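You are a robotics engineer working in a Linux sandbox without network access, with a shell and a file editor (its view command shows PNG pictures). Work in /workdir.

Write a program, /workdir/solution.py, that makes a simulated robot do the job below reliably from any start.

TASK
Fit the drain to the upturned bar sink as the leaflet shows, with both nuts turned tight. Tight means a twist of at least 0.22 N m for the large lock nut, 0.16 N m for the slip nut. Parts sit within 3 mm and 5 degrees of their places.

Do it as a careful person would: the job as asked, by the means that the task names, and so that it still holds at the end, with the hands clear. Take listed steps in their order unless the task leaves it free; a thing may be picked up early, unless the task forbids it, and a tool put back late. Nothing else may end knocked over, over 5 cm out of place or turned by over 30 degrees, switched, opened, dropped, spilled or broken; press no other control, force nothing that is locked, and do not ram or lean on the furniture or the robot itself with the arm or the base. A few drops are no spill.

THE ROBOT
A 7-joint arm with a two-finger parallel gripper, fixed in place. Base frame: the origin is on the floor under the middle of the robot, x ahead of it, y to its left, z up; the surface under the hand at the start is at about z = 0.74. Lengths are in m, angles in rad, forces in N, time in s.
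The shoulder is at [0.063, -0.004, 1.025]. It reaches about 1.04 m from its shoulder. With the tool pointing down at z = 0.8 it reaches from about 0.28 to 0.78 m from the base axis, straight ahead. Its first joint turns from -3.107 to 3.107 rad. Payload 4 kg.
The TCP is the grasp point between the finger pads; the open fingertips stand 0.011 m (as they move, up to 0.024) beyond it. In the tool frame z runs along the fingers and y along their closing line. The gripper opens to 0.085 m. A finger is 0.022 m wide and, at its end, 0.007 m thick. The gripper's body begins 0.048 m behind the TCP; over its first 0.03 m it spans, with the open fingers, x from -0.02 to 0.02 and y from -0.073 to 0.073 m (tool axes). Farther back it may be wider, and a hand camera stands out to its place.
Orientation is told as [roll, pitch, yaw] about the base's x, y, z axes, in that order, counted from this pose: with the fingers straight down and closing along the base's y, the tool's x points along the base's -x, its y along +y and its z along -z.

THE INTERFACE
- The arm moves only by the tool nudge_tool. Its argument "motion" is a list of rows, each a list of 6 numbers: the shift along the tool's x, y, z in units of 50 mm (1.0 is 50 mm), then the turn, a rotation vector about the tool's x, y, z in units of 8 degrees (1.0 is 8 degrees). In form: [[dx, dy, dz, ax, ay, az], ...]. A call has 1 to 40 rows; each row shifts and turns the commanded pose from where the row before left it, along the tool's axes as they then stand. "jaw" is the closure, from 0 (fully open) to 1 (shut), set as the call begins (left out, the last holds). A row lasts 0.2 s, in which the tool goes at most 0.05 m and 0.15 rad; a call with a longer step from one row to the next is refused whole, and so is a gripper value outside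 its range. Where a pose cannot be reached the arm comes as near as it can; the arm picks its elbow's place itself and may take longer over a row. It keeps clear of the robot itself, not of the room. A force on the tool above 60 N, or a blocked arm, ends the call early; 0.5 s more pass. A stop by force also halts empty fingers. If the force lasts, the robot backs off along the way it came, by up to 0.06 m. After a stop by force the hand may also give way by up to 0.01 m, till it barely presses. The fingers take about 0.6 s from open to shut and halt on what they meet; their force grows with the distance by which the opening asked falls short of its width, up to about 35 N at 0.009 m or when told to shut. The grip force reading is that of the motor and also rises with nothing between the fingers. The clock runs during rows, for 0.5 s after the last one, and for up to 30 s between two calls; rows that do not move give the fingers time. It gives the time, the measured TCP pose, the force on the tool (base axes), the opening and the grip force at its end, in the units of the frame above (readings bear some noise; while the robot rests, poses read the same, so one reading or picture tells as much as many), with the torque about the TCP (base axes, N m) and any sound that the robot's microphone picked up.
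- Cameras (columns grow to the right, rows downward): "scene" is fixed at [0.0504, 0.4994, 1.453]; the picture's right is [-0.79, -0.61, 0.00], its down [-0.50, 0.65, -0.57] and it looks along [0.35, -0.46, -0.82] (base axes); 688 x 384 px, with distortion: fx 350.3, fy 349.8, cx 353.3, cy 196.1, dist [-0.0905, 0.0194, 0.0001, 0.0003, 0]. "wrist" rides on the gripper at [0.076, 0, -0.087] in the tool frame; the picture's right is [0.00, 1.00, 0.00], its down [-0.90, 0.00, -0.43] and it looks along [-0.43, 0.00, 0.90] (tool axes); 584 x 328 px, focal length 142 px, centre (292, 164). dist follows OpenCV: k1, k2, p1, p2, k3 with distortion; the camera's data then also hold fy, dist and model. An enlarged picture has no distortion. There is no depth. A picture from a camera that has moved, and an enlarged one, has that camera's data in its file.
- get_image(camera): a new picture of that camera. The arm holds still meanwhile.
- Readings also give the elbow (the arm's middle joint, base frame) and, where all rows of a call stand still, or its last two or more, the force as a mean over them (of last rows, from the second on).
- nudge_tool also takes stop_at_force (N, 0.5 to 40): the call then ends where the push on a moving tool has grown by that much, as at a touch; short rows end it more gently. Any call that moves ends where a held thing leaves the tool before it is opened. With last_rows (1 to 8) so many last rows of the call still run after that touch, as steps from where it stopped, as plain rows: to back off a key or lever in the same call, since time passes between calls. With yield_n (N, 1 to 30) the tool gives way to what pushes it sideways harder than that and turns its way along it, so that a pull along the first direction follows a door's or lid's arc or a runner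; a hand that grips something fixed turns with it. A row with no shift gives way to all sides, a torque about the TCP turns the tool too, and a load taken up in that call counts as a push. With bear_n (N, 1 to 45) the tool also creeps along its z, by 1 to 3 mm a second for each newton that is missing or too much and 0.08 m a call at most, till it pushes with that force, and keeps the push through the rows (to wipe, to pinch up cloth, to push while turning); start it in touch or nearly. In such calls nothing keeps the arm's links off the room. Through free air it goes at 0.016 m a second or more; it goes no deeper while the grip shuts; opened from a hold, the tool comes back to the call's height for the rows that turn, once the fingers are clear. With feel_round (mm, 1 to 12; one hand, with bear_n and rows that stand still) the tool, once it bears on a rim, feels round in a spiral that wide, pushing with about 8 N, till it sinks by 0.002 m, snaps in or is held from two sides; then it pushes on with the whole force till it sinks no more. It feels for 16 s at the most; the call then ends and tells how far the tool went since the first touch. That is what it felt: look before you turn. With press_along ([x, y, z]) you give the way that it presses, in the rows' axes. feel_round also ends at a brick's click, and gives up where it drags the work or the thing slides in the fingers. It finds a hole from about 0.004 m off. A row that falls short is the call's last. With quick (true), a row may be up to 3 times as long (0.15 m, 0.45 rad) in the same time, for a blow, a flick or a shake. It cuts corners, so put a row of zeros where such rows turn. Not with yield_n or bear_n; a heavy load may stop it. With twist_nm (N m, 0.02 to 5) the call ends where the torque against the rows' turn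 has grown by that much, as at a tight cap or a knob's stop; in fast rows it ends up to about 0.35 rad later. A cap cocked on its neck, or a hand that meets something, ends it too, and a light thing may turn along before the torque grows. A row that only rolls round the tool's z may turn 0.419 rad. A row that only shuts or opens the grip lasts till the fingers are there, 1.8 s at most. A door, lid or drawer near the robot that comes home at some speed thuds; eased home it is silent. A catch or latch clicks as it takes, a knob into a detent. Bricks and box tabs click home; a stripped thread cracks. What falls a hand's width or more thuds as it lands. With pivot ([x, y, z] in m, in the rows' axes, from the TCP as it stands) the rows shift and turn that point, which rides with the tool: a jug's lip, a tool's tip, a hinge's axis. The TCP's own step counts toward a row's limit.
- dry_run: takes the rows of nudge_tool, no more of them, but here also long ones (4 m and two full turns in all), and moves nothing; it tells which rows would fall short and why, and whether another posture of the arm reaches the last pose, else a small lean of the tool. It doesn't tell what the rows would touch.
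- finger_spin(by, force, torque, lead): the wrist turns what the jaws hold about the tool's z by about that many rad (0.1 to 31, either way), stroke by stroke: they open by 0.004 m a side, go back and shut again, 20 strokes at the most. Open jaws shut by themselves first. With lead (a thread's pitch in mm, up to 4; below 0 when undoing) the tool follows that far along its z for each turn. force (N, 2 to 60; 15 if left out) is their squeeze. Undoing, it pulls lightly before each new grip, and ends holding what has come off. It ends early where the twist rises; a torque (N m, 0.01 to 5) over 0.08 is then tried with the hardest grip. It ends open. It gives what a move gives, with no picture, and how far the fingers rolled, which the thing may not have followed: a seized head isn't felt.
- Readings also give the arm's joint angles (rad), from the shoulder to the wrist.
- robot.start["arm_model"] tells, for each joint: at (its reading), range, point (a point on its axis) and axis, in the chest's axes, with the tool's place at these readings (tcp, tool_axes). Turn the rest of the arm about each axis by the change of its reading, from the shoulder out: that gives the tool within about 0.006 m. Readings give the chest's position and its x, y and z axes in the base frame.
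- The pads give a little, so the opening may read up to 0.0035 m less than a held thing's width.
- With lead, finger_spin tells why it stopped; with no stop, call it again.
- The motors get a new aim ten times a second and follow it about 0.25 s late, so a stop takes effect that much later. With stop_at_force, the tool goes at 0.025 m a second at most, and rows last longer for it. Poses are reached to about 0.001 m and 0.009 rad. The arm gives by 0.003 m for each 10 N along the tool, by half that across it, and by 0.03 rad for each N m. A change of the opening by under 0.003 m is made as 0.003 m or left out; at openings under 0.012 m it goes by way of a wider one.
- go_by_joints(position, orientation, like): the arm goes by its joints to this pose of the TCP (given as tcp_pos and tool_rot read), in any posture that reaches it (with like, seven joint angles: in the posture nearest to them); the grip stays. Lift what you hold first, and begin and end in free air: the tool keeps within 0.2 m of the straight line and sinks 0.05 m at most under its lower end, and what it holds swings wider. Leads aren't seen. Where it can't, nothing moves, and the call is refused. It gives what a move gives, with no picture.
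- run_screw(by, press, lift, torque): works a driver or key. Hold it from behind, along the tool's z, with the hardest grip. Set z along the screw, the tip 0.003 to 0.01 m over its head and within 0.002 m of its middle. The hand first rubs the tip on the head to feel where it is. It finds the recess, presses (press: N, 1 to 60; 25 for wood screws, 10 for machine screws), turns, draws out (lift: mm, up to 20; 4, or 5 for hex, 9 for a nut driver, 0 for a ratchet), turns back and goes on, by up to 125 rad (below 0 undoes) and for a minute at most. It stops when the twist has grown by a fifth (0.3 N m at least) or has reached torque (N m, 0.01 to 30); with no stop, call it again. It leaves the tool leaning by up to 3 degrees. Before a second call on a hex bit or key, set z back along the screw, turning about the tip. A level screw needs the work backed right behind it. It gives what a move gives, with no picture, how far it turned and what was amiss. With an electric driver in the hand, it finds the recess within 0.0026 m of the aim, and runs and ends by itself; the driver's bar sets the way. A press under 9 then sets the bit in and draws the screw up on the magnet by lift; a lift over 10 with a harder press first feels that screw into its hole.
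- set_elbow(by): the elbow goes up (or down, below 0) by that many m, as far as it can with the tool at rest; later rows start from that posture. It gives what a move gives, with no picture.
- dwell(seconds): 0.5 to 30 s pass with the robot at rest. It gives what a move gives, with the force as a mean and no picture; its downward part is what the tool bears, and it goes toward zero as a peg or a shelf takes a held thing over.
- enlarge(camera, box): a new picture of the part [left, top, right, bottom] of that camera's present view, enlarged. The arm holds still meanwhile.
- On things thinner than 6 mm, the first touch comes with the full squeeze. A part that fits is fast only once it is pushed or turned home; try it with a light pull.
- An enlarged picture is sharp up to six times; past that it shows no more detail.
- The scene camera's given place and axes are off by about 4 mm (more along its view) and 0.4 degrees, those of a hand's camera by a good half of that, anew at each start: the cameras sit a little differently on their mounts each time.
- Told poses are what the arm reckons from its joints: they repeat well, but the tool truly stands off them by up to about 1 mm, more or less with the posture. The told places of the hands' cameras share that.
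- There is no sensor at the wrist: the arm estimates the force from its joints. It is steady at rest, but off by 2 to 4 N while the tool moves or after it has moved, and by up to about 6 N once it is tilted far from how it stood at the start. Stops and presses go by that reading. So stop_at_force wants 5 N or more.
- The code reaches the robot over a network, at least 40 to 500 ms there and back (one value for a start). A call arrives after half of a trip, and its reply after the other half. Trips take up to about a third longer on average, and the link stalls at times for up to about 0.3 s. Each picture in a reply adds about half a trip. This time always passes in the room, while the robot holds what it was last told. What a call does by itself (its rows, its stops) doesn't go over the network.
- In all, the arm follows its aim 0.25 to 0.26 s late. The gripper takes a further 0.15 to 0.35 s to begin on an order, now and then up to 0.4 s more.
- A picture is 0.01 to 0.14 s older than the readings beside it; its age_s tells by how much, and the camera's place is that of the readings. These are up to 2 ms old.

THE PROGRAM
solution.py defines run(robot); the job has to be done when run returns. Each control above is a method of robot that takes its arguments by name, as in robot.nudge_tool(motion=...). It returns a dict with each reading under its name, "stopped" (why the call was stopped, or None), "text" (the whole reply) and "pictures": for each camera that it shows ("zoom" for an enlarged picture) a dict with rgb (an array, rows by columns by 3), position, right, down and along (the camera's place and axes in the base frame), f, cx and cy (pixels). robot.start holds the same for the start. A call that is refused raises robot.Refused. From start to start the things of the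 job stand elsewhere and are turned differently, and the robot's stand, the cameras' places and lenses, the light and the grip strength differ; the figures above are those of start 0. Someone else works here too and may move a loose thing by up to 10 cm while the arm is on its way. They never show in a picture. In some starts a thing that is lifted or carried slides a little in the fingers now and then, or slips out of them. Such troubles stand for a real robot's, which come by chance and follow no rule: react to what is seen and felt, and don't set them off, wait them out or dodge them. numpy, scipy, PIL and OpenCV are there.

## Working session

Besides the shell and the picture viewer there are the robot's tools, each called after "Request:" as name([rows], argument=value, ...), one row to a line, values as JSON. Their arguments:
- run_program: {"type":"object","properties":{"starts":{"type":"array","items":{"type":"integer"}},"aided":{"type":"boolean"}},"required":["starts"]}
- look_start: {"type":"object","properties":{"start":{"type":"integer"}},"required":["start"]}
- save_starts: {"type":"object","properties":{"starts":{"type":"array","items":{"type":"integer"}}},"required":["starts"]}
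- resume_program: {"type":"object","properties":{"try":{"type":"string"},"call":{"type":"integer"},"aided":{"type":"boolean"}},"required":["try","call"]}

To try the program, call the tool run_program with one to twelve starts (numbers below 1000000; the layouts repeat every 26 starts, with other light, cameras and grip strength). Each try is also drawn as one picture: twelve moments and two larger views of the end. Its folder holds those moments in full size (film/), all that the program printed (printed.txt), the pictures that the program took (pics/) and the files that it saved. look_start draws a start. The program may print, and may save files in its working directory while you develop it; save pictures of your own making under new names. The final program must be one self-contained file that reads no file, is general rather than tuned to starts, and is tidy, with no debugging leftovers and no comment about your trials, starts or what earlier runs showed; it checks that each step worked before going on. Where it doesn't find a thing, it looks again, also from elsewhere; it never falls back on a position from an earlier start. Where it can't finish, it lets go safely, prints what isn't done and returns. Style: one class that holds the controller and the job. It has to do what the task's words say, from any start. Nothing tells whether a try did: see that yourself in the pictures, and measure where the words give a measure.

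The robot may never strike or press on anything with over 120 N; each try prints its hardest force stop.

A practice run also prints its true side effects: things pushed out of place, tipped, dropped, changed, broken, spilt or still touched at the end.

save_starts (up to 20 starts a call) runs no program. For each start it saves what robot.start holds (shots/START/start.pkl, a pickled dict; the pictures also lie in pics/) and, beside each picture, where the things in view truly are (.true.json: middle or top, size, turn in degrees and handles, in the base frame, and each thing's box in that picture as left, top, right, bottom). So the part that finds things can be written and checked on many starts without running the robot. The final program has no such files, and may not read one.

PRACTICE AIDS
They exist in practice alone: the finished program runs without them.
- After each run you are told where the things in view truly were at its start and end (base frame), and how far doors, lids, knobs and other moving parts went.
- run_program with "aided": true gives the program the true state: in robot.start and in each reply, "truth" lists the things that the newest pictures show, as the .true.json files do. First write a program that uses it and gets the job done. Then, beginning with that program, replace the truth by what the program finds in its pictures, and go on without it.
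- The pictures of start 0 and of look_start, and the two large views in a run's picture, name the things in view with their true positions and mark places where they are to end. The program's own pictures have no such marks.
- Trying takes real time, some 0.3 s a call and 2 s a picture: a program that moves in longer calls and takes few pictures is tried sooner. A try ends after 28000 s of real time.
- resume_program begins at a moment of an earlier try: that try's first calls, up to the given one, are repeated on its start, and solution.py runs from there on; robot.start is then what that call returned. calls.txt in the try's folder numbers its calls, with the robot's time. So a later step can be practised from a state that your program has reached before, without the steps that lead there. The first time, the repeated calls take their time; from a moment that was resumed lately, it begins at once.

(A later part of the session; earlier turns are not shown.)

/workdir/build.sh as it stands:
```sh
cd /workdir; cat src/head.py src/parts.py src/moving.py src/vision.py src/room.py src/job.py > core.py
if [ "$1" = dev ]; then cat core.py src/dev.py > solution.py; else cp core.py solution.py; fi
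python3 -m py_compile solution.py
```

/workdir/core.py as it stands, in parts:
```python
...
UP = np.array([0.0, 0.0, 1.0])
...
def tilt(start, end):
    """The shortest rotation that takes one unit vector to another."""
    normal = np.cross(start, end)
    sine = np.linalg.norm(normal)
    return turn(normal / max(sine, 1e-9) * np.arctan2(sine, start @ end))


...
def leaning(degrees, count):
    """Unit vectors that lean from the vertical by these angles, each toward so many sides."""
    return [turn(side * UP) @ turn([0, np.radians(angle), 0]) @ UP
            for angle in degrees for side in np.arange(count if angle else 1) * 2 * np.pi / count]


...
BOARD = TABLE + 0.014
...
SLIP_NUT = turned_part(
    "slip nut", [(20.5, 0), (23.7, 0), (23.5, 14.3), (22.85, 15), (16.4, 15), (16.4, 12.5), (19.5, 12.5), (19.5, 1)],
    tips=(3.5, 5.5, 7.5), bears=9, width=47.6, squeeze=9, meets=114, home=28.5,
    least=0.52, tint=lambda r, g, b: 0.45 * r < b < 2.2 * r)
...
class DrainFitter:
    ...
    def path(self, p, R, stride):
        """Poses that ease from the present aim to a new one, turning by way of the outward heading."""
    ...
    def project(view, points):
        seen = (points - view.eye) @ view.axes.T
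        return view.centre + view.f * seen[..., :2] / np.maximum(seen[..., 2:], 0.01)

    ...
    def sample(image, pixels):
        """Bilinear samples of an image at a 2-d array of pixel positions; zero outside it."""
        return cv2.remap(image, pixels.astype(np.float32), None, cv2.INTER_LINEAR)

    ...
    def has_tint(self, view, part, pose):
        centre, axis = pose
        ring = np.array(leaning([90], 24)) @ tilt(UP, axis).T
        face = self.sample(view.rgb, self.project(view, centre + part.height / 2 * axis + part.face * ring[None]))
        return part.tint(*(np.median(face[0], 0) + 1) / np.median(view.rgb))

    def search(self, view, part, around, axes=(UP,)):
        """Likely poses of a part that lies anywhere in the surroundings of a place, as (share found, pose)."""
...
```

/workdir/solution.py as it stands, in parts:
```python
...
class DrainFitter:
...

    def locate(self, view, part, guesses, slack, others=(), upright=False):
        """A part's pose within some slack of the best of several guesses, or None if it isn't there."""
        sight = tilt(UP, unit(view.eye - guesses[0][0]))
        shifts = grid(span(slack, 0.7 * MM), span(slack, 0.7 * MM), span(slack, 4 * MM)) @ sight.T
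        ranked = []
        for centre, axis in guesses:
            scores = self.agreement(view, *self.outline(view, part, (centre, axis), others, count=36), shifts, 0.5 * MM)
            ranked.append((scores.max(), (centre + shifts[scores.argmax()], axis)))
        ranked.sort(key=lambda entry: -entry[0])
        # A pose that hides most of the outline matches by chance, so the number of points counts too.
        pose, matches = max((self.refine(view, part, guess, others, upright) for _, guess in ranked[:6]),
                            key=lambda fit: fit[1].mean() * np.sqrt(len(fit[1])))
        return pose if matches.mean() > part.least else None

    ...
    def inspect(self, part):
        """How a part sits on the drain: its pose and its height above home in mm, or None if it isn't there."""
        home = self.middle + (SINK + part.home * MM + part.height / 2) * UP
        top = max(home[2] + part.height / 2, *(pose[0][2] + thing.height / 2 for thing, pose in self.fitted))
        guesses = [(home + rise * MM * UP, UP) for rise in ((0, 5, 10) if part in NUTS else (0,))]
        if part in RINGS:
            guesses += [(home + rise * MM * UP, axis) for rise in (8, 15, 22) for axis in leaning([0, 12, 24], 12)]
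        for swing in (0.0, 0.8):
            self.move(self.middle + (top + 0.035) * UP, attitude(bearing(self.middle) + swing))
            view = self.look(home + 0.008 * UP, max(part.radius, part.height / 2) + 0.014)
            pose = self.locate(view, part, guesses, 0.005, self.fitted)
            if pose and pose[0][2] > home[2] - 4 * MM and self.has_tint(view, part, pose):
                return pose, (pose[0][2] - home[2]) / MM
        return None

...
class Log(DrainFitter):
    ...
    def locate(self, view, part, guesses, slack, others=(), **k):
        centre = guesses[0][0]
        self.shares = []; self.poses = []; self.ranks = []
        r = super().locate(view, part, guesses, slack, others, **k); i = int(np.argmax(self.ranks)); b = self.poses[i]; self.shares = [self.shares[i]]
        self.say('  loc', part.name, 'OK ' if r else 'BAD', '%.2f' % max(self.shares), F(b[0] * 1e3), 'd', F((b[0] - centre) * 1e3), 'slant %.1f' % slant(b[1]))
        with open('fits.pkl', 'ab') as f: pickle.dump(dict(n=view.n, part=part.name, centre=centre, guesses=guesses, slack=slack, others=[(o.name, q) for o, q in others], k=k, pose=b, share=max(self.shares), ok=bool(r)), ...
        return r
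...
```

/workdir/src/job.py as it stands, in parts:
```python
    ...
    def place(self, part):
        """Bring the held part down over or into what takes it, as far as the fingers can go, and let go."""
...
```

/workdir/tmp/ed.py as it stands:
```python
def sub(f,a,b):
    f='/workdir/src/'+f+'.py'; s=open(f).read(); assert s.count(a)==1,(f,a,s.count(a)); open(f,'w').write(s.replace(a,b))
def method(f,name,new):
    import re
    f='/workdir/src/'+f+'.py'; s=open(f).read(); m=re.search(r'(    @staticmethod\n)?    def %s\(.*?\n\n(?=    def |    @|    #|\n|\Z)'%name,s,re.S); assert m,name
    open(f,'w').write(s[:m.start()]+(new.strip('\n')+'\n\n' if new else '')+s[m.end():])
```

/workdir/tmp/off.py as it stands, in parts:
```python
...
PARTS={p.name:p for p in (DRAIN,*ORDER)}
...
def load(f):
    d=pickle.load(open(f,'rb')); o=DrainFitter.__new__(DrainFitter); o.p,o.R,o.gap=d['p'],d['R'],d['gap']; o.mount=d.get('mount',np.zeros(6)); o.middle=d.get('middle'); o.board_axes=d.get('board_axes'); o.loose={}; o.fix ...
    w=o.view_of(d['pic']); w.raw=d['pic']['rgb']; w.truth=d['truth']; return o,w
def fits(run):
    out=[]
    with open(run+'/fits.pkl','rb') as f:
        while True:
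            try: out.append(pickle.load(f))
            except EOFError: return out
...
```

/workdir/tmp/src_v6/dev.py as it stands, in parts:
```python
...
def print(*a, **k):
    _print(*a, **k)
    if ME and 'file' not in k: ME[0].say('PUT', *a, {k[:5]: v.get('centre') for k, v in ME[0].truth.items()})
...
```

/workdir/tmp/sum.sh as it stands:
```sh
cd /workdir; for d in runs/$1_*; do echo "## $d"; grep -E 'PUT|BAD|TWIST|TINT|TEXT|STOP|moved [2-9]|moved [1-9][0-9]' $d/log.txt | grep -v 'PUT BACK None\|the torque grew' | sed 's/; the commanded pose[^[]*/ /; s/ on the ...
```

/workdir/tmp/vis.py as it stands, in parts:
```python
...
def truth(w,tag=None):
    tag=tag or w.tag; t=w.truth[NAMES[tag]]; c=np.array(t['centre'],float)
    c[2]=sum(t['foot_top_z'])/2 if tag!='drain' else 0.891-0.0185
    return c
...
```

Request:
run_program(starts=[144,160,164,166,167,168,169,170,171,172,173,174], aided=false)

```text
start 144: the program ran to its end; ended at 741 s after 353 calls; force stops 0; side effects: none; picture: runs/058_start144/film.png
truly, at the start (base frame, m): rubber gasket middle [0.515, -0.085, 0.764], turned -90.0 degrees; fiber ring middle [0.605, -0.085, 0.763], turned -90.0 degrees; collared washer middle [0.602, -0.462, 0.761], turned 92.0 degrees; flanged tailpiece middle [0.68, -0.472, 0.791], turned -167.0 degrees; large lock nut middle [0.726, -0.116, 0.76], turned -109.0 degrees; slip nut middle [0.63, -0.6, 0.757], turned 145.0 degrees
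truly, at the end (base frame, m): rubber gasket middle [0.606, -0.3, 0.856], turned -120.0 degrees; fiber ring middle [0.605, -0.3, 0.859], turned -43.0 degrees; flanged tailpiece middle [0.605, -0.299, 0.93], turned -133.0 degrees; large lock nut middle [0.605, -0.3, 0.866], turned -89.0 degrees; slip nut middle [0.605, -0.3, 0.89], turned 167.0 degrees; upturned bar sink middle [0.605, -0.3, 0.822], turned -91.0 degrees; sink drain board middle [0.605, -0.3, 0.752], turned -90.0 degrees; leaflet middle [0.877, -0.316, 0.873], turned -89.0 degrees
The drain is fitted and both nuts are tight.

start 160: the program ran to its end; ended at 744 s after 341 calls; force stops 0; side effects: none; picture: runs/058_start160/film.png
truly, at the start (base frame, m): rubber gasket middle [0.515, -0.085, 0.764], turned -90.0 degrees; fiber ring middle [0.605, -0.085, 0.763], turned -90.0 degrees; collared washer middle [0.484, -0.478, 0.761], turned -28.0 degrees; flanged tailpiece middle [0.695, -0.515, 0.791], turned -90.0 degrees; large lock nut middle [0.695, -0.085, 0.76], turned -90.0 degrees; slip nut middle [0.591, -0.488, 0.761], turned -108.0 degrees
truly, at the end (base frame, m): rubber gasket middle [0.605, -0.299, 0.856], turned -124.0 degrees; fiber ring middle [0.605, -0.3, 0.859], turned -38.0 degrees; flanged tailpiece middle [0.605, -0.3, 0.93], turned -85.0 degrees; large lock nut middle [0.605, -0.3, 0.866], turned -108.0 degrees; slip nut middle [0.605, -0.3, 0.89], turned -82.0 degrees; upturned bar sink middle [0.605, -0.3, 0.822], turned -91.0 degrees; sink drain board middle [0.605, -0.3, 0.752], turned -90.0 degrees; leaflet middle [0.869, -0.3, 0.873], turned -89.0 degrees
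The drain is fitted and both nuts are tight.

start 164: the program ran to its end; ended at 817 s after 379 calls; force stops 0; side effects: none; picture: runs/058_start164/film.png
truly, at the start (base frame, m): rubber gasket middle [0.565, 0.015, 0.764], turned -90.0 degrees; fiber ring middle [0.655, 0.015, 0.763], turned -90.0 degrees; collared washer middle [0.572, -0.436, 0.761], turned -153.0 degrees; flanged tailpiece middle [0.785, -0.378, 0.791], turned 139.0 degrees; large lock nut middle [0.777, -0.016, 0.76], turned -35.0 degrees; slip nut middle [0.655, -0.415, 0.761], turned -90.0 degrees
truly, at the end (base frame, m): rubber gasket middle [0.656, -0.201, 0.856], turned -114.0 degrees; fiber ring middle [0.655, -0.2, 0.859], turned 169.0 degrees; flanged tailpiece middle [0.655, -0.2, 0.93], turned 147.0 degrees; large lock nut middle [0.656, -0.2, 0.866], turned -16.0 degrees; slip nut middle [0.656, -0.2, 0.89], turned -94.0 degrees; upturned bar sink middle [0.656, -0.2, 0.822], turned -91.0 degrees; sink drain board middle [0.655, -0.2, 0.752], turned -90.0 degrees; leaflet middle [0.932, -0.208, 0.873], turned -91.0 degrees
Trouble with the slip nut: stopped in row 6: the held thing left the tool; the commanded pose is now the measured one.
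The drain is fitted and both nuts are tight.

start 166: the program ran to its end; ended at 741 s after 350 calls; force stops 0; side effects: none; picture: runs/058_start166/film.png
truly, at the start (base frame, m): rubber gasket middle [0.735, -0.015, 0.764], turned 90.0 degrees; fiber ring middle [0.645, -0.015, 0.763], turned 90.0 degrees; collared washer middle [0.552, 0.472, 0.761], turned 107.0 degrees; flanged tailpiece middle [0.555, 0.415, 0.791], turned 90.0 degrees; large lock nut middle [0.569, 0.017, 0.76], turned -176.0 degrees; slip nut middle [0.712, 0.413, 0.761], turned 84.0 degrees; leaflet middle [0.368, 0.212, 0.873], turned 90.0 degrees; upturned bar sink middle [0.645, 0.2, 0.822], turned 90.0 degrees; sink drain board middle [0.645, 0.2, 0.752], turned 90.0 degrees
truly, at the end (base frame, m): rubber gasket middle [0.645, 0.2, 0.856], turned 104.0 degrees; fiber ring middle [0.646, 0.2, 0.859], turned -165.0 degrees; flanged tailpiece middle [0.645, 0.2, 0.93], turned 68.0 degrees; large lock nut middle [0.645, 0.2, 0.866], turned 166.0 degrees; slip nut middle [0.645, 0.2, 0.89], turned 43.0 degrees; upturned bar sink middle [0.645, 0.2, 0.822], turned 89.0 degrees; sink drain board middle [0.645, 0.2, 0.752], turned 90.0 degrees; leaflet middle [0.368, 0.212, 0.873], turned 90.0 degrees
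Trouble with the slip nut: the slip nut is no longer where it was.
The drain is fitted and both nuts are tight.

start 167: the program ran to its end; ended at 737 s after 359 calls; force stops 0; side effects: none; picture: runs/058_start167/film.png
truly, at the start (base frame, m): rubber gasket middle [0.515, 0.065, 0.764], turned -90.0 degrees; fiber ring middle [0.605, 0.065, 0.763], turned -90.0 degrees; collared washer middle [0.691, -0.405, 0.761], turned 73.0 degrees; flanged tailpiece middle [0.694, -0.323, 0.791], turned 60.0 degrees; large lock nut middle [0.695, 0.065, 0.76], turned -90.0 degrees; slip nut middle [0.591, -0.408, 0.761], turned 115.0 degrees; upturned bar sink middle [0.605, -0.15, 0.822], turned -90.0 degrees; sink drain board middle [0.605, -0.15, 0.752], turned -90.0 degrees
truly, at the end (base frame, m): rubber gasket middle [0.605, -0.15, 0.856], turned -112.0 degrees; fiber ring middle [0.605, -0.15, 0.859], turned 161.0 degrees; flanged tailpiece middle [0.605, -0.15, 0.93], turned 82.0 degrees; large lock nut middle [0.605, -0.15, 0.866], turned -128.0 degrees; slip nut middle [0.605, -0.15, 0.89], turned 108.0 degrees; upturned bar sink middle [0.605, -0.15, 0.822], turned -91.0 degrees; sink drain board middle [0.605, -0.15, 0.752], turned -90.0 degrees; leaflet middle [0.884, -0.201, 0.873], turned -91.0 degrees
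Trouble with the slip nut: the slip nut is no longer where it was.
The drain is fitted and both nuts are tight.

start 168: the program ran to its end; ended at 836 s after 438 calls; force stops 0; side effects: none; picture: runs/058_start168/film.png
truly, at the start (base frame, m): rubber gasket middle [0.515, -0.035, 0.764], turned -90.0 degrees; fiber ring middle [0.605, -0.035, 0.763], turned -90.0 degrees; collared washer middle [0.515, -0.465, 0.761], turned -90.0 degrees; flanged tailpiece middle [0.663, -0.443, 0.791], turned 44.0 degrees; large lock nut middle [0.695, -0.035, 0.76], turned -90.0 degrees; slip nut middle [0.595, -0.525, 0.761], turned 71.0 degrees
truly, at the end (base frame, m): rubber gasket middle [0.604, -0.251, 0.856], turned -111.0 degrees; fiber ring middle [0.604, -0.25, 0.859], turned -40.0 degrees; flanged tailpiece middle [0.604, -0.251, 0.93], turned 58.0 degrees; large lock nut middle [0.604, -0.25, 0.866], turned -106.0 degrees; slip nut middle [0.604, -0.25, 0.89], turned 69.0 degrees; upturned bar sink middle [0.604, -0.25, 0.822], turned -91.0 degrees; sink drain board middle [0.605, -0.25, 0.752], turned -90.0 degrees; leaflet middle [0.879, -0.256, 0.873], turned -88.0 degrees
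Trouble with the slip nut: stopped in row 3: the held thing left the tool; the commanded pose is now the measured one.
The drain is fitted and both nuts are tight.

start 169: the program ran to its end; ended at 703 s after 346 calls; force stops 0; side effects: none; picture: runs/058_start169/film.png
truly, at the start (base frame, m): rubber gasket middle [0.515, -0.035, 0.764], turned -90.0 degrees; fiber ring middle [0.605, -0.035, 0.763], turned -90.0 degrees; collared washer middle [0.521, -0.481, 0.761], turned -135.0 degrees; flanged tailpiece middle [0.746, -0.408, 0.791], turned 179.0 degrees; large lock nut middle [0.69, -0.057, 0.76], turned -23.0 degrees; slip nut middle [0.585, -0.49, 0.761], turned 2.0 degrees; upturned bar sink middle [0.605, -0.25, 0.822], turned -90.0 degrees
truly, at the end (base frame, m): rubber gasket middle [0.605, -0.251, 0.856], turned -116.0 degrees; fiber ring middle [0.605, -0.25, 0.859], turned -27.0 degrees; flanged tailpiece middle [0.604, -0.25, 0.93], turned 177.0 degrees; large lock nut middle [0.605, -0.25, 0.866], turned -79.0 degrees; slip nut middle [0.605, -0.25, 0.89], turned 21.0 degrees; upturned bar sink middle [0.605, -0.25, 0.822], turned -91.0 degrees; sink drain board middle [0.605, -0.25, 0.752], turned -90.0 degrees; leaflet middle [0.884, -0.256, 0.873], turned -89.0 degrees
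The drain is fitted and both nuts are tight.

start 170: the program ran to its end; ended at 778 s after 406 calls; force stops 0; side effects: none; picture: runs/058_start170/film.png
truly, at the start (base frame, m): rubber gasket middle [0.515, -0.085, 0.764], turned -90.0 degrees; fiber ring middle [0.605, -0.085, 0.763], turned -90.0 degrees; collared washer middle [0.602, -0.462, 0.761], turned 92.0 degrees; flanged tailpiece middle [0.68, -0.472, 0.791], turned -167.0 degrees; large lock nut middle [0.726, -0.116, 0.76], turned -109.0 degrees; slip nut middle [0.63, -0.6, 0.757], turned 145.0 degrees; upturned bar sink middle [0.605, -0.3, 0.822], turned -90.0 degrees; sink drain board middle [0.605, -0.3, 0.752], turned -90.0 degrees
truly, at the end (base frame, m): rubber gasket middle [0.605, -0.301, 0.856], turned -124.0 degrees; fiber ring middle [0.605, -0.3, 0.859], turned -68.0 degrees; flanged tailpiece middle [0.604, -0.3, 0.93], turned -141.0 degrees; large lock nut middle [0.605, -0.3, 0.866], turned -93.0 degrees; slip nut middle [0.605, -0.3, 0.89], turned 167.0 degrees; upturned bar sink middle [0.605, -0.3, 0.822], turned -91.0 degrees; sink drain board middle [0.605, -0.3, 0.752], turned -90.0 degrees; leaflet middle [0.877, -0.316, 0.873], turned -89.0 degrees
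Trouble with the collared washer: the collared washer is no longer where it was.
The drain is fitted and both nuts are tight.

start 171: the program ran to its end; ended at 713 s after 346 calls; force stops 0; side effects: none; picture: runs/058_start171/film.png
truly, at the start (base frame, m): rubber gasket middle [0.565, 0.015, 0.764], turned -90.0 degrees; fiber ring middle [0.655, 0.015, 0.763], turned -90.0 degrees; collared washer middle [0.591, -0.362, 0.761], turned 84.0 degrees; flanged tailpiece middle [0.745, -0.415, 0.791], turned -90.0 degrees; large lock nut middle [0.745, 0.015, 0.76], turned -90.0 degrees; slip nut middle [0.596, -0.487, 0.761], turned 54.0 degrees; upturned bar sink middle [0.655, -0.2, 0.822], turned -90.0 degrees; sink drain board middle [0.655, -0.2, 0.752], turned -90.0 degrees
truly, at the end (base frame, m): rubber gasket middle [0.655, -0.201, 0.856], turned -106.0 degrees; fiber ring middle [0.655, -0.2, 0.859], turned 163.0 degrees; flanged tailpiece middle [0.655, -0.2, 0.93], turned -72.0 degrees; large lock nut middle [0.655, -0.2, 0.866], turned -132.0 degrees; slip nut middle [0.655, -0.2, 0.89], turned 81.0 degrees; upturned bar sink middle [0.655, -0.2, 0.822], turned -91.0 degrees; sink drain board middle [0.655, -0.2, 0.752], turned -90.0 degrees; leaflet middle [0.924, -0.297, 0.873], turned -93.0 degrees
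The drain is fitted and both nuts are tight.

start 172: the program ran to its end; ended at 837 s after 399 calls; force stops 0; side effects: none; picture: runs/058_start172/film.png
truly, at the start (base frame, m): rubber gasket middle [0.368, -0.672, 0.764], turned 45.0 degrees; fiber ring middle [0.304, -0.608, 0.763], turned 45.0 degrees; collared washer middle [0.687, -0.282, 0.761], turned -180.0 degrees; flanged tailpiece middle [0.529, -0.274, 0.791], turned 138.0 degrees; large lock nut middle [0.235, -0.51, 0.76], turned 131.0 degrees; slip nut middle [0.592, -0.316, 0.761], turned 148.0 degrees; leaflet middle [0.272, -0.247, 0.873], turned 45.0 degrees; upturned bar sink middle [0.456, -0.456, 0.822], turned 45.0 degrees
truly, at the end (base frame, m): rubber gasket middle [0.457, -0.456, 0.856], turned 38.0 degrees; fiber ring middle [0.456, -0.456, 0.859], turned 153.0 degrees; flanged tailpiece middle [0.456, -0.456, 0.93], turned 102.0 degrees; large lock nut middle [0.456, -0.456, 0.866], turned 142.0 degrees; slip nut middle [0.456, -0.456, 0.89], turned 115.0 degrees; upturned bar sink middle [0.456, -0.456, 0.822], turned 44.0 degrees; sink drain board middle [0.456, -0.456, 0.752], turned 45.0 degrees; leaflet middle [0.272, -0.247, 0.873], turned 45.0 degrees
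The drain is fitted and both nuts are tight.

start 173: the program ran to its end; ended at 700 s after 336 calls; force stops 0; side effects: none; picture: runs/058_start173/film.png
truly, at the start (base frame, m): rubber gasket middle [0.565, 0.065, 0.764], turned -90.0 degrees; fiber ring middle [0.655, 0.065, 0.763], turned -90.0 degrees; collared washer middle [0.569, -0.342, 0.761], turned -63.0 degrees; flanged tailpiece middle [0.791, -0.32, 0.791], turned 173.0 degrees; large lock nut middle [0.745, 0.065, 0.76], turned -90.0 degrees; slip nut middle [0.58, -0.413, 0.761], turned -34.0 degrees
truly, at the end (base frame, m): rubber gasket middle [0.655, -0.15, 0.856], turned -106.0 degrees; fiber ring middle [0.655, -0.15, 0.859], turned 162.0 degrees; flanged tailpiece middle [0.655, -0.15, 0.93], turned -179.0 degrees; large lock nut middle [0.655, -0.15, 0.866], turned -131.0 degrees; slip nut middle [0.655, -0.15, 0.89], turned -8.0 degrees; upturned bar sink middle [0.655, -0.15, 0.822], turned -91.0 degrees; sink drain board middle [0.655, -0.15, 0.752], turned -90.0 degrees; leaflet middle [0.93, -0.12, 0.873], turned -88.0 degrees
The drain is fitted and both nuts are tight.

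start 174: the program ran to its end; ended at 732 s after 347 calls; force stops 0; side effects: none; picture: runs/058_start174/film.png
truly, at the start (base frame, m): rubber gasket middle [0.735, -0.115, 0.764], turned 90.0 degrees; fiber ring middle [0.645, -0.115, 0.763], turned 90.0 degrees; collared washer middle [0.673, 0.321, 0.761], turned -83.0 degrees; flanged tailpiece middle [0.562, 0.282, 0.791], turned -91.0 degrees; large lock nut middle [0.555, -0.115, 0.76], turned 90.0 degrees; slip nut middle [0.535, 0.388, 0.761], turned 38.0 degrees; leaflet middle [0.375, 0.026, 0.873], turned 91.0 degrees; upturned bar sink middle [0.645, 0.1, 0.822], turned 90.0 degrees
truly, at the end (base frame, m): rubber gasket middle [0.644, 0.101, 0.856], turned 98.0 degrees; fiber ring middle [0.644, 0.1, 0.859], turned -170.0 degrees; flanged tailpiece middle [0.645, 0.1, 0.93], turned -117.0 degrees; large lock nut middle [0.645, 0.1, 0.866], turned 107.0 degrees; slip nut middle [0.645, 0.1, 0.89], turned -3.0 degrees; upturned bar sink middle [0.645, 0.1, 0.822], turned 89.0 degrees; sink drain board middle [0.645, 0.1, 0.752], turned 90.0 degrees; leaflet middle [0.375, 0.026, 0.873], turned 91.0 degrees
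The drain is fitted and both nuts are tight.
```

```bash
cd /workdir; sh tmp/sum.sh 058 | grep -v "STOP stopped.*force" | cut -c1-140 | head -150
```

```text
## runs/058_start144
 50   109   held [0.1, -26.1, 12.5] [-0.2, -0.2] gap 7.6 moved 5.7
178   377   TWIST True .. 0.55/24/56.0 0.72/27/56.0
247   498   held [-6.7, -0.7, 23.2] [13.1, 0.2] gap 30.8 moved 2.7
341   730   TWIST True .. 0.46/32/46.7 0.57/27/47.2
346   738 PUT The drain is fitted and both nuts are tight.
## runs/058_start160
167   373   TWIST True .. 0.71/36/55.9 0.89/40/56.2
334   733   TWIST True .. 0.87/31/46.2 0.88/41/46.2
339   741 PUT The drain is fitted and both nuts are tight.
## runs/058_start164
184   400   TWIST True .. 0.50/18/55.9 0.58/18/55.9
287   590   STOP stopped in row 6: the held thing left the tool [0.6545, -0.4146, 0.8545] [0.7, -1.2, -0.7] [0.11, 0.14, 0.11] 0.0384
287   590 PUT Trouble with the slip nut: stopped in row 6: the held thing left the tool 
295   606   loc slip nut BAD 0.44 [657.7, -201.5, 888.2] d [2.7, -1.4, -1.8] slant 1.6
297   609   loc slip nut BAD 0.43 [657.9, -199.0, 890.5] d [2.9, 1.0, 0.5] slant 1.7
370   802   TWIST True .. 0.63/25/46.5 0.74/28/46.5
375   810   loc slip nut BAD 0.50 [655.7, -200.3, 890.1] d [0.7, -0.2, 0.1] slant 2.0
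377   814 PUT The drain is fitted and both nuts are tight.
## runs/058_start166
177   378   TWIST True .. 0.71/24/57.5 0.48/29/58.0
270   540   loc slip nut BAD 0.15 [711.3, 426.8, 773.4] d [-1.2, 13.5, 11.9] slant 27.7
270   540 PUT Trouble with the slip nut: the slip nut is no longer where it was.
343   730   TWIST True .. 0.70/31/46.8 0.99/36/46.8
348   738 PUT The drain is fitted and both nuts are tight.
## runs/058_start167
 88   169   held [-2.2, 0.6, 11.8] [0.1, -2.6] gap 58.8 moved 2.7
177   368   TWIST True .. 0.54/27/56.0 0.89/33/56.0
270   526   loc slip nut BAD 0.22 [599.2, -418.7, 763.2] d [6.5, -10.3, 1.7] slant 20.6
270   526 PUT Trouble with the slip nut: the slip nut is no longer where it was.
352   727   TWIST True .. 0.52/24/46.5 0.61/26/46.5
357   734 PUT The drain is fitted and both nuts are tight.
## runs/058_start168
120   224   held [0.1, -0.3, 21.1] [-0.1, 0.1] gap 55.9 moved 5.3
168   359   TWIST True .. 0.92/29/55.9 1.12/34/56.4
269   533   STOP stopped in row 3: the held thing left the tool [0.5921, -0.5232, 0.7985] [-1.9, -0.9, 0.1] [0.31, -0.37, 0.24] 0.0384
269   533 PUT Trouble with the slip nut: stopped in row 3: the held thing left the tool 
347   686   TWIST False .. 0.31/4/47.3 0.31/1/47.3
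374   722   TWIST False .. 0.45/8/48.0 0.48/2/48.0
409   792   TWIST False .. 0.31/6/47.3 0.36/8/47.3
431   824   TWIST True .. 0.59/19/46.4 0.62/19/46.4
436   833 PUT The drain is fitted and both nuts are tight.
## runs/058_start169
179   367   TWIST True .. 0.93/40/56.3 0.73/33/56.3
339   693   TWIST True .. 0.55/20/47.7 0.46/18/47.7
344   700 PUT The drain is fitted and both nuts are tight.
## runs/058_start170
220   411   TWIST True .. 0.59/30/56.0 0.69/35/56.0
237   438   loc collared washer BAD 0.18 [606.7, -457.3, 770.9] d [4.3, 4.2, 9.9] slant 17.0
237   438 PUT Trouble with the collared washer: the collared washer is no longer where it was.
394   768   TWIST True 0.52/18/46.5 0.81/28/46.5
399   775 PUT The drain is fitted and both nuts are tight.
## runs/058_start171
184   380   TWIST True .. 0.79/20/56.0 0.96/24/56.0
339   703   TWIST True .. 0.87/27/46.8 0.95/27/46.8
344   710 PUT The drain is fitted and both nuts are tight.
## runs/058_start172
193   424   TWIST True .. 0.47/33/56.1 0.67/39/56.5
367   789   TWIST False .. 0.53/15/46.8 0.44/14/46.8
392   823   TWIST True .. 0.72/18/46.4 0.83/21/46.8
397   833 PUT The drain is fitted and both nuts are tight.
## runs/058_start173
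175   366   TWIST True .. 0.71/20/56.0 0.78/25/56.0
329   689   TWIST True .. 0.46/24/46.3 0.65/28/46.8
334   697 PUT The drain is fitted and both nuts are tight.
## runs/058_start174
177   383   TWIST True .. 0.78/24/56.0 0.80/30/56.4
340   721   TWIST True .. 0.46/26/46.4 0.64/26/46.8
345   729 PUT The drain is fitted and both nuts are tight.
```

```bash
cd /workdir && cat > tmp/insp.py <<'EOF'
import sys,os; sys.path.insert(0,'/workdir/tmp')
from off import *
rows={}
for run in sorted(r for p in ('026','032','034','044','049','058') for r in glob.glob('runs/%s_*'%p)):
    if not os.path.exists(run+'/fits.pkl'): continue
    for f in fits(run):
        if f['slack']!=0.005: continue
        part=PARTS[f['part']]
        if not os.path.exists(run+'/v_%03d.pkl'%f['n']): continue
        o,w=load(run+'/v_%03d.pkl'%f['n']); c,a=f['pose']
        ring=np.array(leaning([90],24))@tilt(UP,a).T
        face=o.sample(w.rgb,o.project(w,c+part.height/2*a+part.face*ring[None])); t=(np.median(face[0],0)+1)/np.median(w.rgb)
        rows.setdefault(f['part'],[]).append((f['share'],run[5:],f['n'],bool(o.has_tint(w,part,f['pose'])),round(c[2]*1e3,1),round(float(t[2]/t[0]),2)))
for k,v in rows.items():
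    v.sort(); print('##',k,len(v),'least',PARTS[k].least,'median %.2f'%np.median([x[0] for x in v]))
    for x in v[:(26 if k=='slip nut' else 12)]: print('  %.2f'%x[0],*x[1:])
EOF
python3 tmp/insp.py
```

```text
## rubber gasket 124 least 0.36 median 0.56
  0.22 026_start60 70 True 853.5 0.1
  0.24 026_start62 64 True 860.9 0.16
  0.28 026_start60 93 False 855.0 0.07
  0.28 026_start60 130 True 857.5 0.19
  0.30 026_start61 56 True 861.4 0.29
  0.30 026_start60 107 True 857.9 0.2
  0.30 026_start60 144 True 858.5 0.28
  0.30 026_start60 121 True 859.3 0.22
  0.31 032_start102 57 False 852.4 0.18
  0.31 026_start60 84 True 854.7 0.25
  0.40 044_start130 56 True 855.8 0.73
  0.41 058_start174 68 True 855.8 1.05
## fiber ring 75 least 0.45 median 0.80
  0.68 058_start174 106 True 858.6 0.08
  0.70 026_start56 111 True 858.8 0.09
  0.71 026_start63 127 True 858.2 0.15
  0.73 049_start138 105 True 858.7 0.14
  0.73 032_start83 103 True 859.2 0.06
  0.74 032_start92 90 True 858.9 0.11
  0.75 026_start54 91 True 858.5 0.08
  0.75 026_start61 109 True 859.2 0.15
  0.76 049_start135 94 True 858.7 0.07
  0.76 026_start66 90 True 858.7 0.13
  0.76 026_start77 100 True 858.4 0.18
  0.76 032_start101 91 True 859.3 0.13
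## lock nut 120 least 0.52 median 0.78
  0.29 026_start62 161 True 870.0 0.31
  0.29 026_start62 159 False 870.5 0.08
  0.38 026_start62 159 False 860.0 0.07
  0.40 049_start122 136 False 866.4 0.18
  0.41 026_start62 161 False 860.9 0.1
  0.51 049_start122 134 False 856.7 0.07
  0.65 058_start164 189 True 865.1 0.08
  0.67 044_start129 193 True 865.1 0.06
  0.67 026_start56 183 True 865.3 0.06
  0.68 026_start68 164 True 865.9 0.04
  0.68 058_start169 184 True 865.3 0.1
  0.69 026_start63 202 True 865.0 0.08
## collared washer 59 least 0.45 median 0.84
  0.25 044_start130 199 False 889.4 0.2
  0.33 044_start130 197 False 891.5 0.03
  0.76 058_start164 227 True 892.4 11.55
  0.77 032_start83 230 True 892.2 9.42
  0.77 058_start169 222 True 892.8 6.4
  0.80 026_start63 237 True 892.1 7.22
  0.80 049_start114 205 True 892.1 5.21
  0.80 049_start134 218 True 892.3 7.47
  0.81 049_start133 245 True 892.4 9.16
  0.81 032_start101 200 True 892.4 8.43
  0.81 026_start54 212 True 891.9 7.35
  0.82 026_start67 198 True 891.8 13.71
## tailpiece 57 least 0.5 median 0.76
  0.67 032_start83 265 True 931.0 1.01
  0.68 058_start174 258 True 931.0 1.06
  0.69 026_start63 272 True 930.3 0.99
  0.69 058_start164 265 True 930.7 0.98
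  0.70 044_start129 279 True 931.0 0.95
  0.71 032_start92 234 True 931.4 0.86
  0.71 049_start133 282 True 931.2 1.05
  0.71 026_start54 247 True 931.0 0.99
  0.71 058_start169 263 True 930.9 0.94
  0.72 049_start135 243 True 930.7 1.0
  0.73 049_start139 244 True 930.9 1.04
  0.74 026_start61 264 True 930.6 0.93
## slip nut 124 least 0.52 median 0.71
  0.34 026_start62 371 False 894.0 0.22
  0.34 026_start62 373 True 898.4 0.82
  0.38 026_start62 343 False 894.8 0.25
  0.38 026_start62 345 False 889.5 0.44
  0.42 026_start62 343 False 887.7 0.09
  0.43 058_start164 297 False 890.5 0.11
  0.44 058_start164 295 False 888.2 0.13
  0.44 026_start62 371 False 886.4 0.09
  0.46 026_start62 373 False 886.2 0.21
  0.48 026_start62 345 False 885.8 0.21
  0.50 058_start164 375 True 890.1 1.06
  0.58 058_start164 332 True 896.1 1.0
  0.59 058_start164 377 True 890.5 0.98
  0.60 026_start68 270 True 897.0 0.92
  0.60 032_start83 301 True 896.3 1.1
  0.62 049_start135 281 True 896.0 1.08
  0.63 049_start135 371 True 889.9 1.09
  0.63 044_start129 378 True 890.1 0.96
  0.64 026_start54 346 True 890.5 1.04
  0.64 032_start83 340 True 890.0 1.12
  0.64 026_start68 308 True 890.9 0.91
  0.64 058_start174 297 True 896.1 1.18
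  0.65 049_start140 359 True 890.4 1.01
  0.65 058_start173 334 True 890.7 0.91
  0.65 058_start172 397 True 890.2 0.98
  0.65 049_start139 396 True 890.1 1.14
```

```bash
cd /workdir && cat > tmp/surv2.py <<'EOF'
import sys,os,re; sys.path.insert(0,'/workdir/tmp')
from off import *
from multiprocessing import Pool
cv2.setNumThreads(1)
SLIP_NUT.least=0.38
def one(job):
    run,n=job; o,w=load(run+'/v_%03d.pkl'%n)
    ray=np.array([(292-w.centre[0])/w.f,(164-w.centre[1])/w.f,1])@w.axes; place=w.eye+ray*(BOARD-w.eye[2])/ray[2]; place[2]=0
    t=w.truth.get('slip nut'); out=[]
    if t is None: return out
    for s,pose in o.search(w,SLIP_NUT,place):
        d=np.linalg.norm(pose[0][:2]-t['centre'][:2]); near=min(((np.linalg.norm(pose[0][:2]-v['centre'][:2]),k) for k,v in w.truth.items() if 'centre' in v))
        if np.linalg.norm((pose[0]-o.middle)[:2])>0.02: out.append((s,d<0.012,run[5:],n,near[1],round(near[0],3)))
    return out
if __name__=='__main__':
    jobs=[]
    for run in sorted(glob.glob('runs/026_*')+glob.glob('runs/032_*')+glob.glob('runs/050_*')):
        ns=[int(l.split()[0]) for l in open(run+'/log.txt') if ' survey ' in l]
        jobs+=[(run,n) for n in ns[:2]+ns[-2:] if os.path.exists(run+'/v_%03d.pkl'%n)]
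    with Pool(2) as p: R=sorted(x for r in p.map(one,jobs,1) for x in r)
    print(len(jobs),'views'); print('true lowest',[round(x[0],2) for x in R if x[1]][:10])
    for x in [x for x in R if not x[1]][-12:]: print('false %.2f'%x[0],*x[2:])
EOF
time python3 tmp/surv2.py
```

```text
144 views
true lowest [np.float64(0.43), np.float64(0.45), np.float64(0.45), np.float64(0.52), np.float64(0.53), np.float64(0.54), np.float64(0.6), np.float64(0.62), np.float64(0.67), np.float64(0.68)]
false 0.58 026_start62 21 large lock nut 0.001
false 0.59 050_start138 22 large lock nut 0.002
false 0.59 050_start122 191 large lock nut 0.002
false 0.59 050_start130 22 large lock nut 0.001
false 0.59 032_start83 22 large lock nut 0.001
false 0.60 050_start122 22 large lock nut 0.001
false 0.60 050_start114 19 large lock nut 0.001
false 0.60 032_start91 19 large lock nut 0.004
false 0.63 050_start135 22 large lock nut 0.001
false 0.66 050_start135 274 large lock nut 0.001
false 0.67 032_start96 18 large lock nut 0.0
false 0.70 050_start122 202 large lock nut 0.004
real	0m52.262s
user	1m22.536s
sys	0m20.281s
```

```bash
cd /workdir && sed -i "s/for x in \[x for x in R if not x\[1\]\]\[-12:\]/for x in [x for x in R if not x[1] and not (x[4]=='large lock nut' and x[5]<0.012)][-12:]/" tmp/surv2.py && python3 tmp/surv2.py
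```

```text
144 views
true lowest [np.float64(0.43), np.float64(0.45), np.float64(0.45), np.float64(0.52), np.float64(0.53), np.float64(0.54), np.float64(0.6), np.float64(0.62), np.float64(0.67), np.float64(0.68)]
false 0.54 050_start136 125 fiber ring 0.001
false 0.54 050_start139 125 fiber ring 0.001
false 0.54 026_start62 21 fiber ring 0.001
false 0.54 050_start141 22 fiber ring 0.001
false 0.54 032_start102 21 fiber ring 0.0
false 0.55 032_start96 18 fiber ring 0.001
false 0.55 050_start142 22 fiber ring 0.001
false 0.55 050_start142 94 fiber ring 0.001
false 0.56 050_start141 94 fiber ring 0.0
false 0.56 032_start98 19 fiber ring 0.002
false 0.56 026_start60 22 fiber ring 0.001
false 0.56 026_start71 22 fiber ring 0.001
```

```bash
cd /workdir && cat > tmp/e24.py <<'EOF'
from ed import *
sub('vision', "def locate(self, view, part, guesses, slack, others=(), upright=False):", "def locate(self, view, part, guesses, slack, others=(), upright=False, leeway=0.0):")
sub('vision', "return pose if matches.mean() > part.least else None", "return pose if matches.mean() > part.least - leeway else None")
sub('job', "for swing in (0.0, 0.8):", "for swing in (0.0, 0.8, -0.8):")
sub('job', "pose = self.locate(view, part, guesses, 0.005, self.fitted)", "pose = self.locate(view, part, guesses, 0.005, self.fitted, leeway=0.06 if part is SLIP_NUT else 0.0)")
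EOF
python3 tmp/e24.py && ./build.sh && awk 'length>120' solution.py; grep -c "truth\|pickle\|open(" solution.py; rm -rf tmp/src_v7; cp -r src tmp/src_v7; cp solution.py tmp/final_v7.py; tail -3 solution.py
```

```text
0

def run(robot):
    DrainFitter(robot).work()
```

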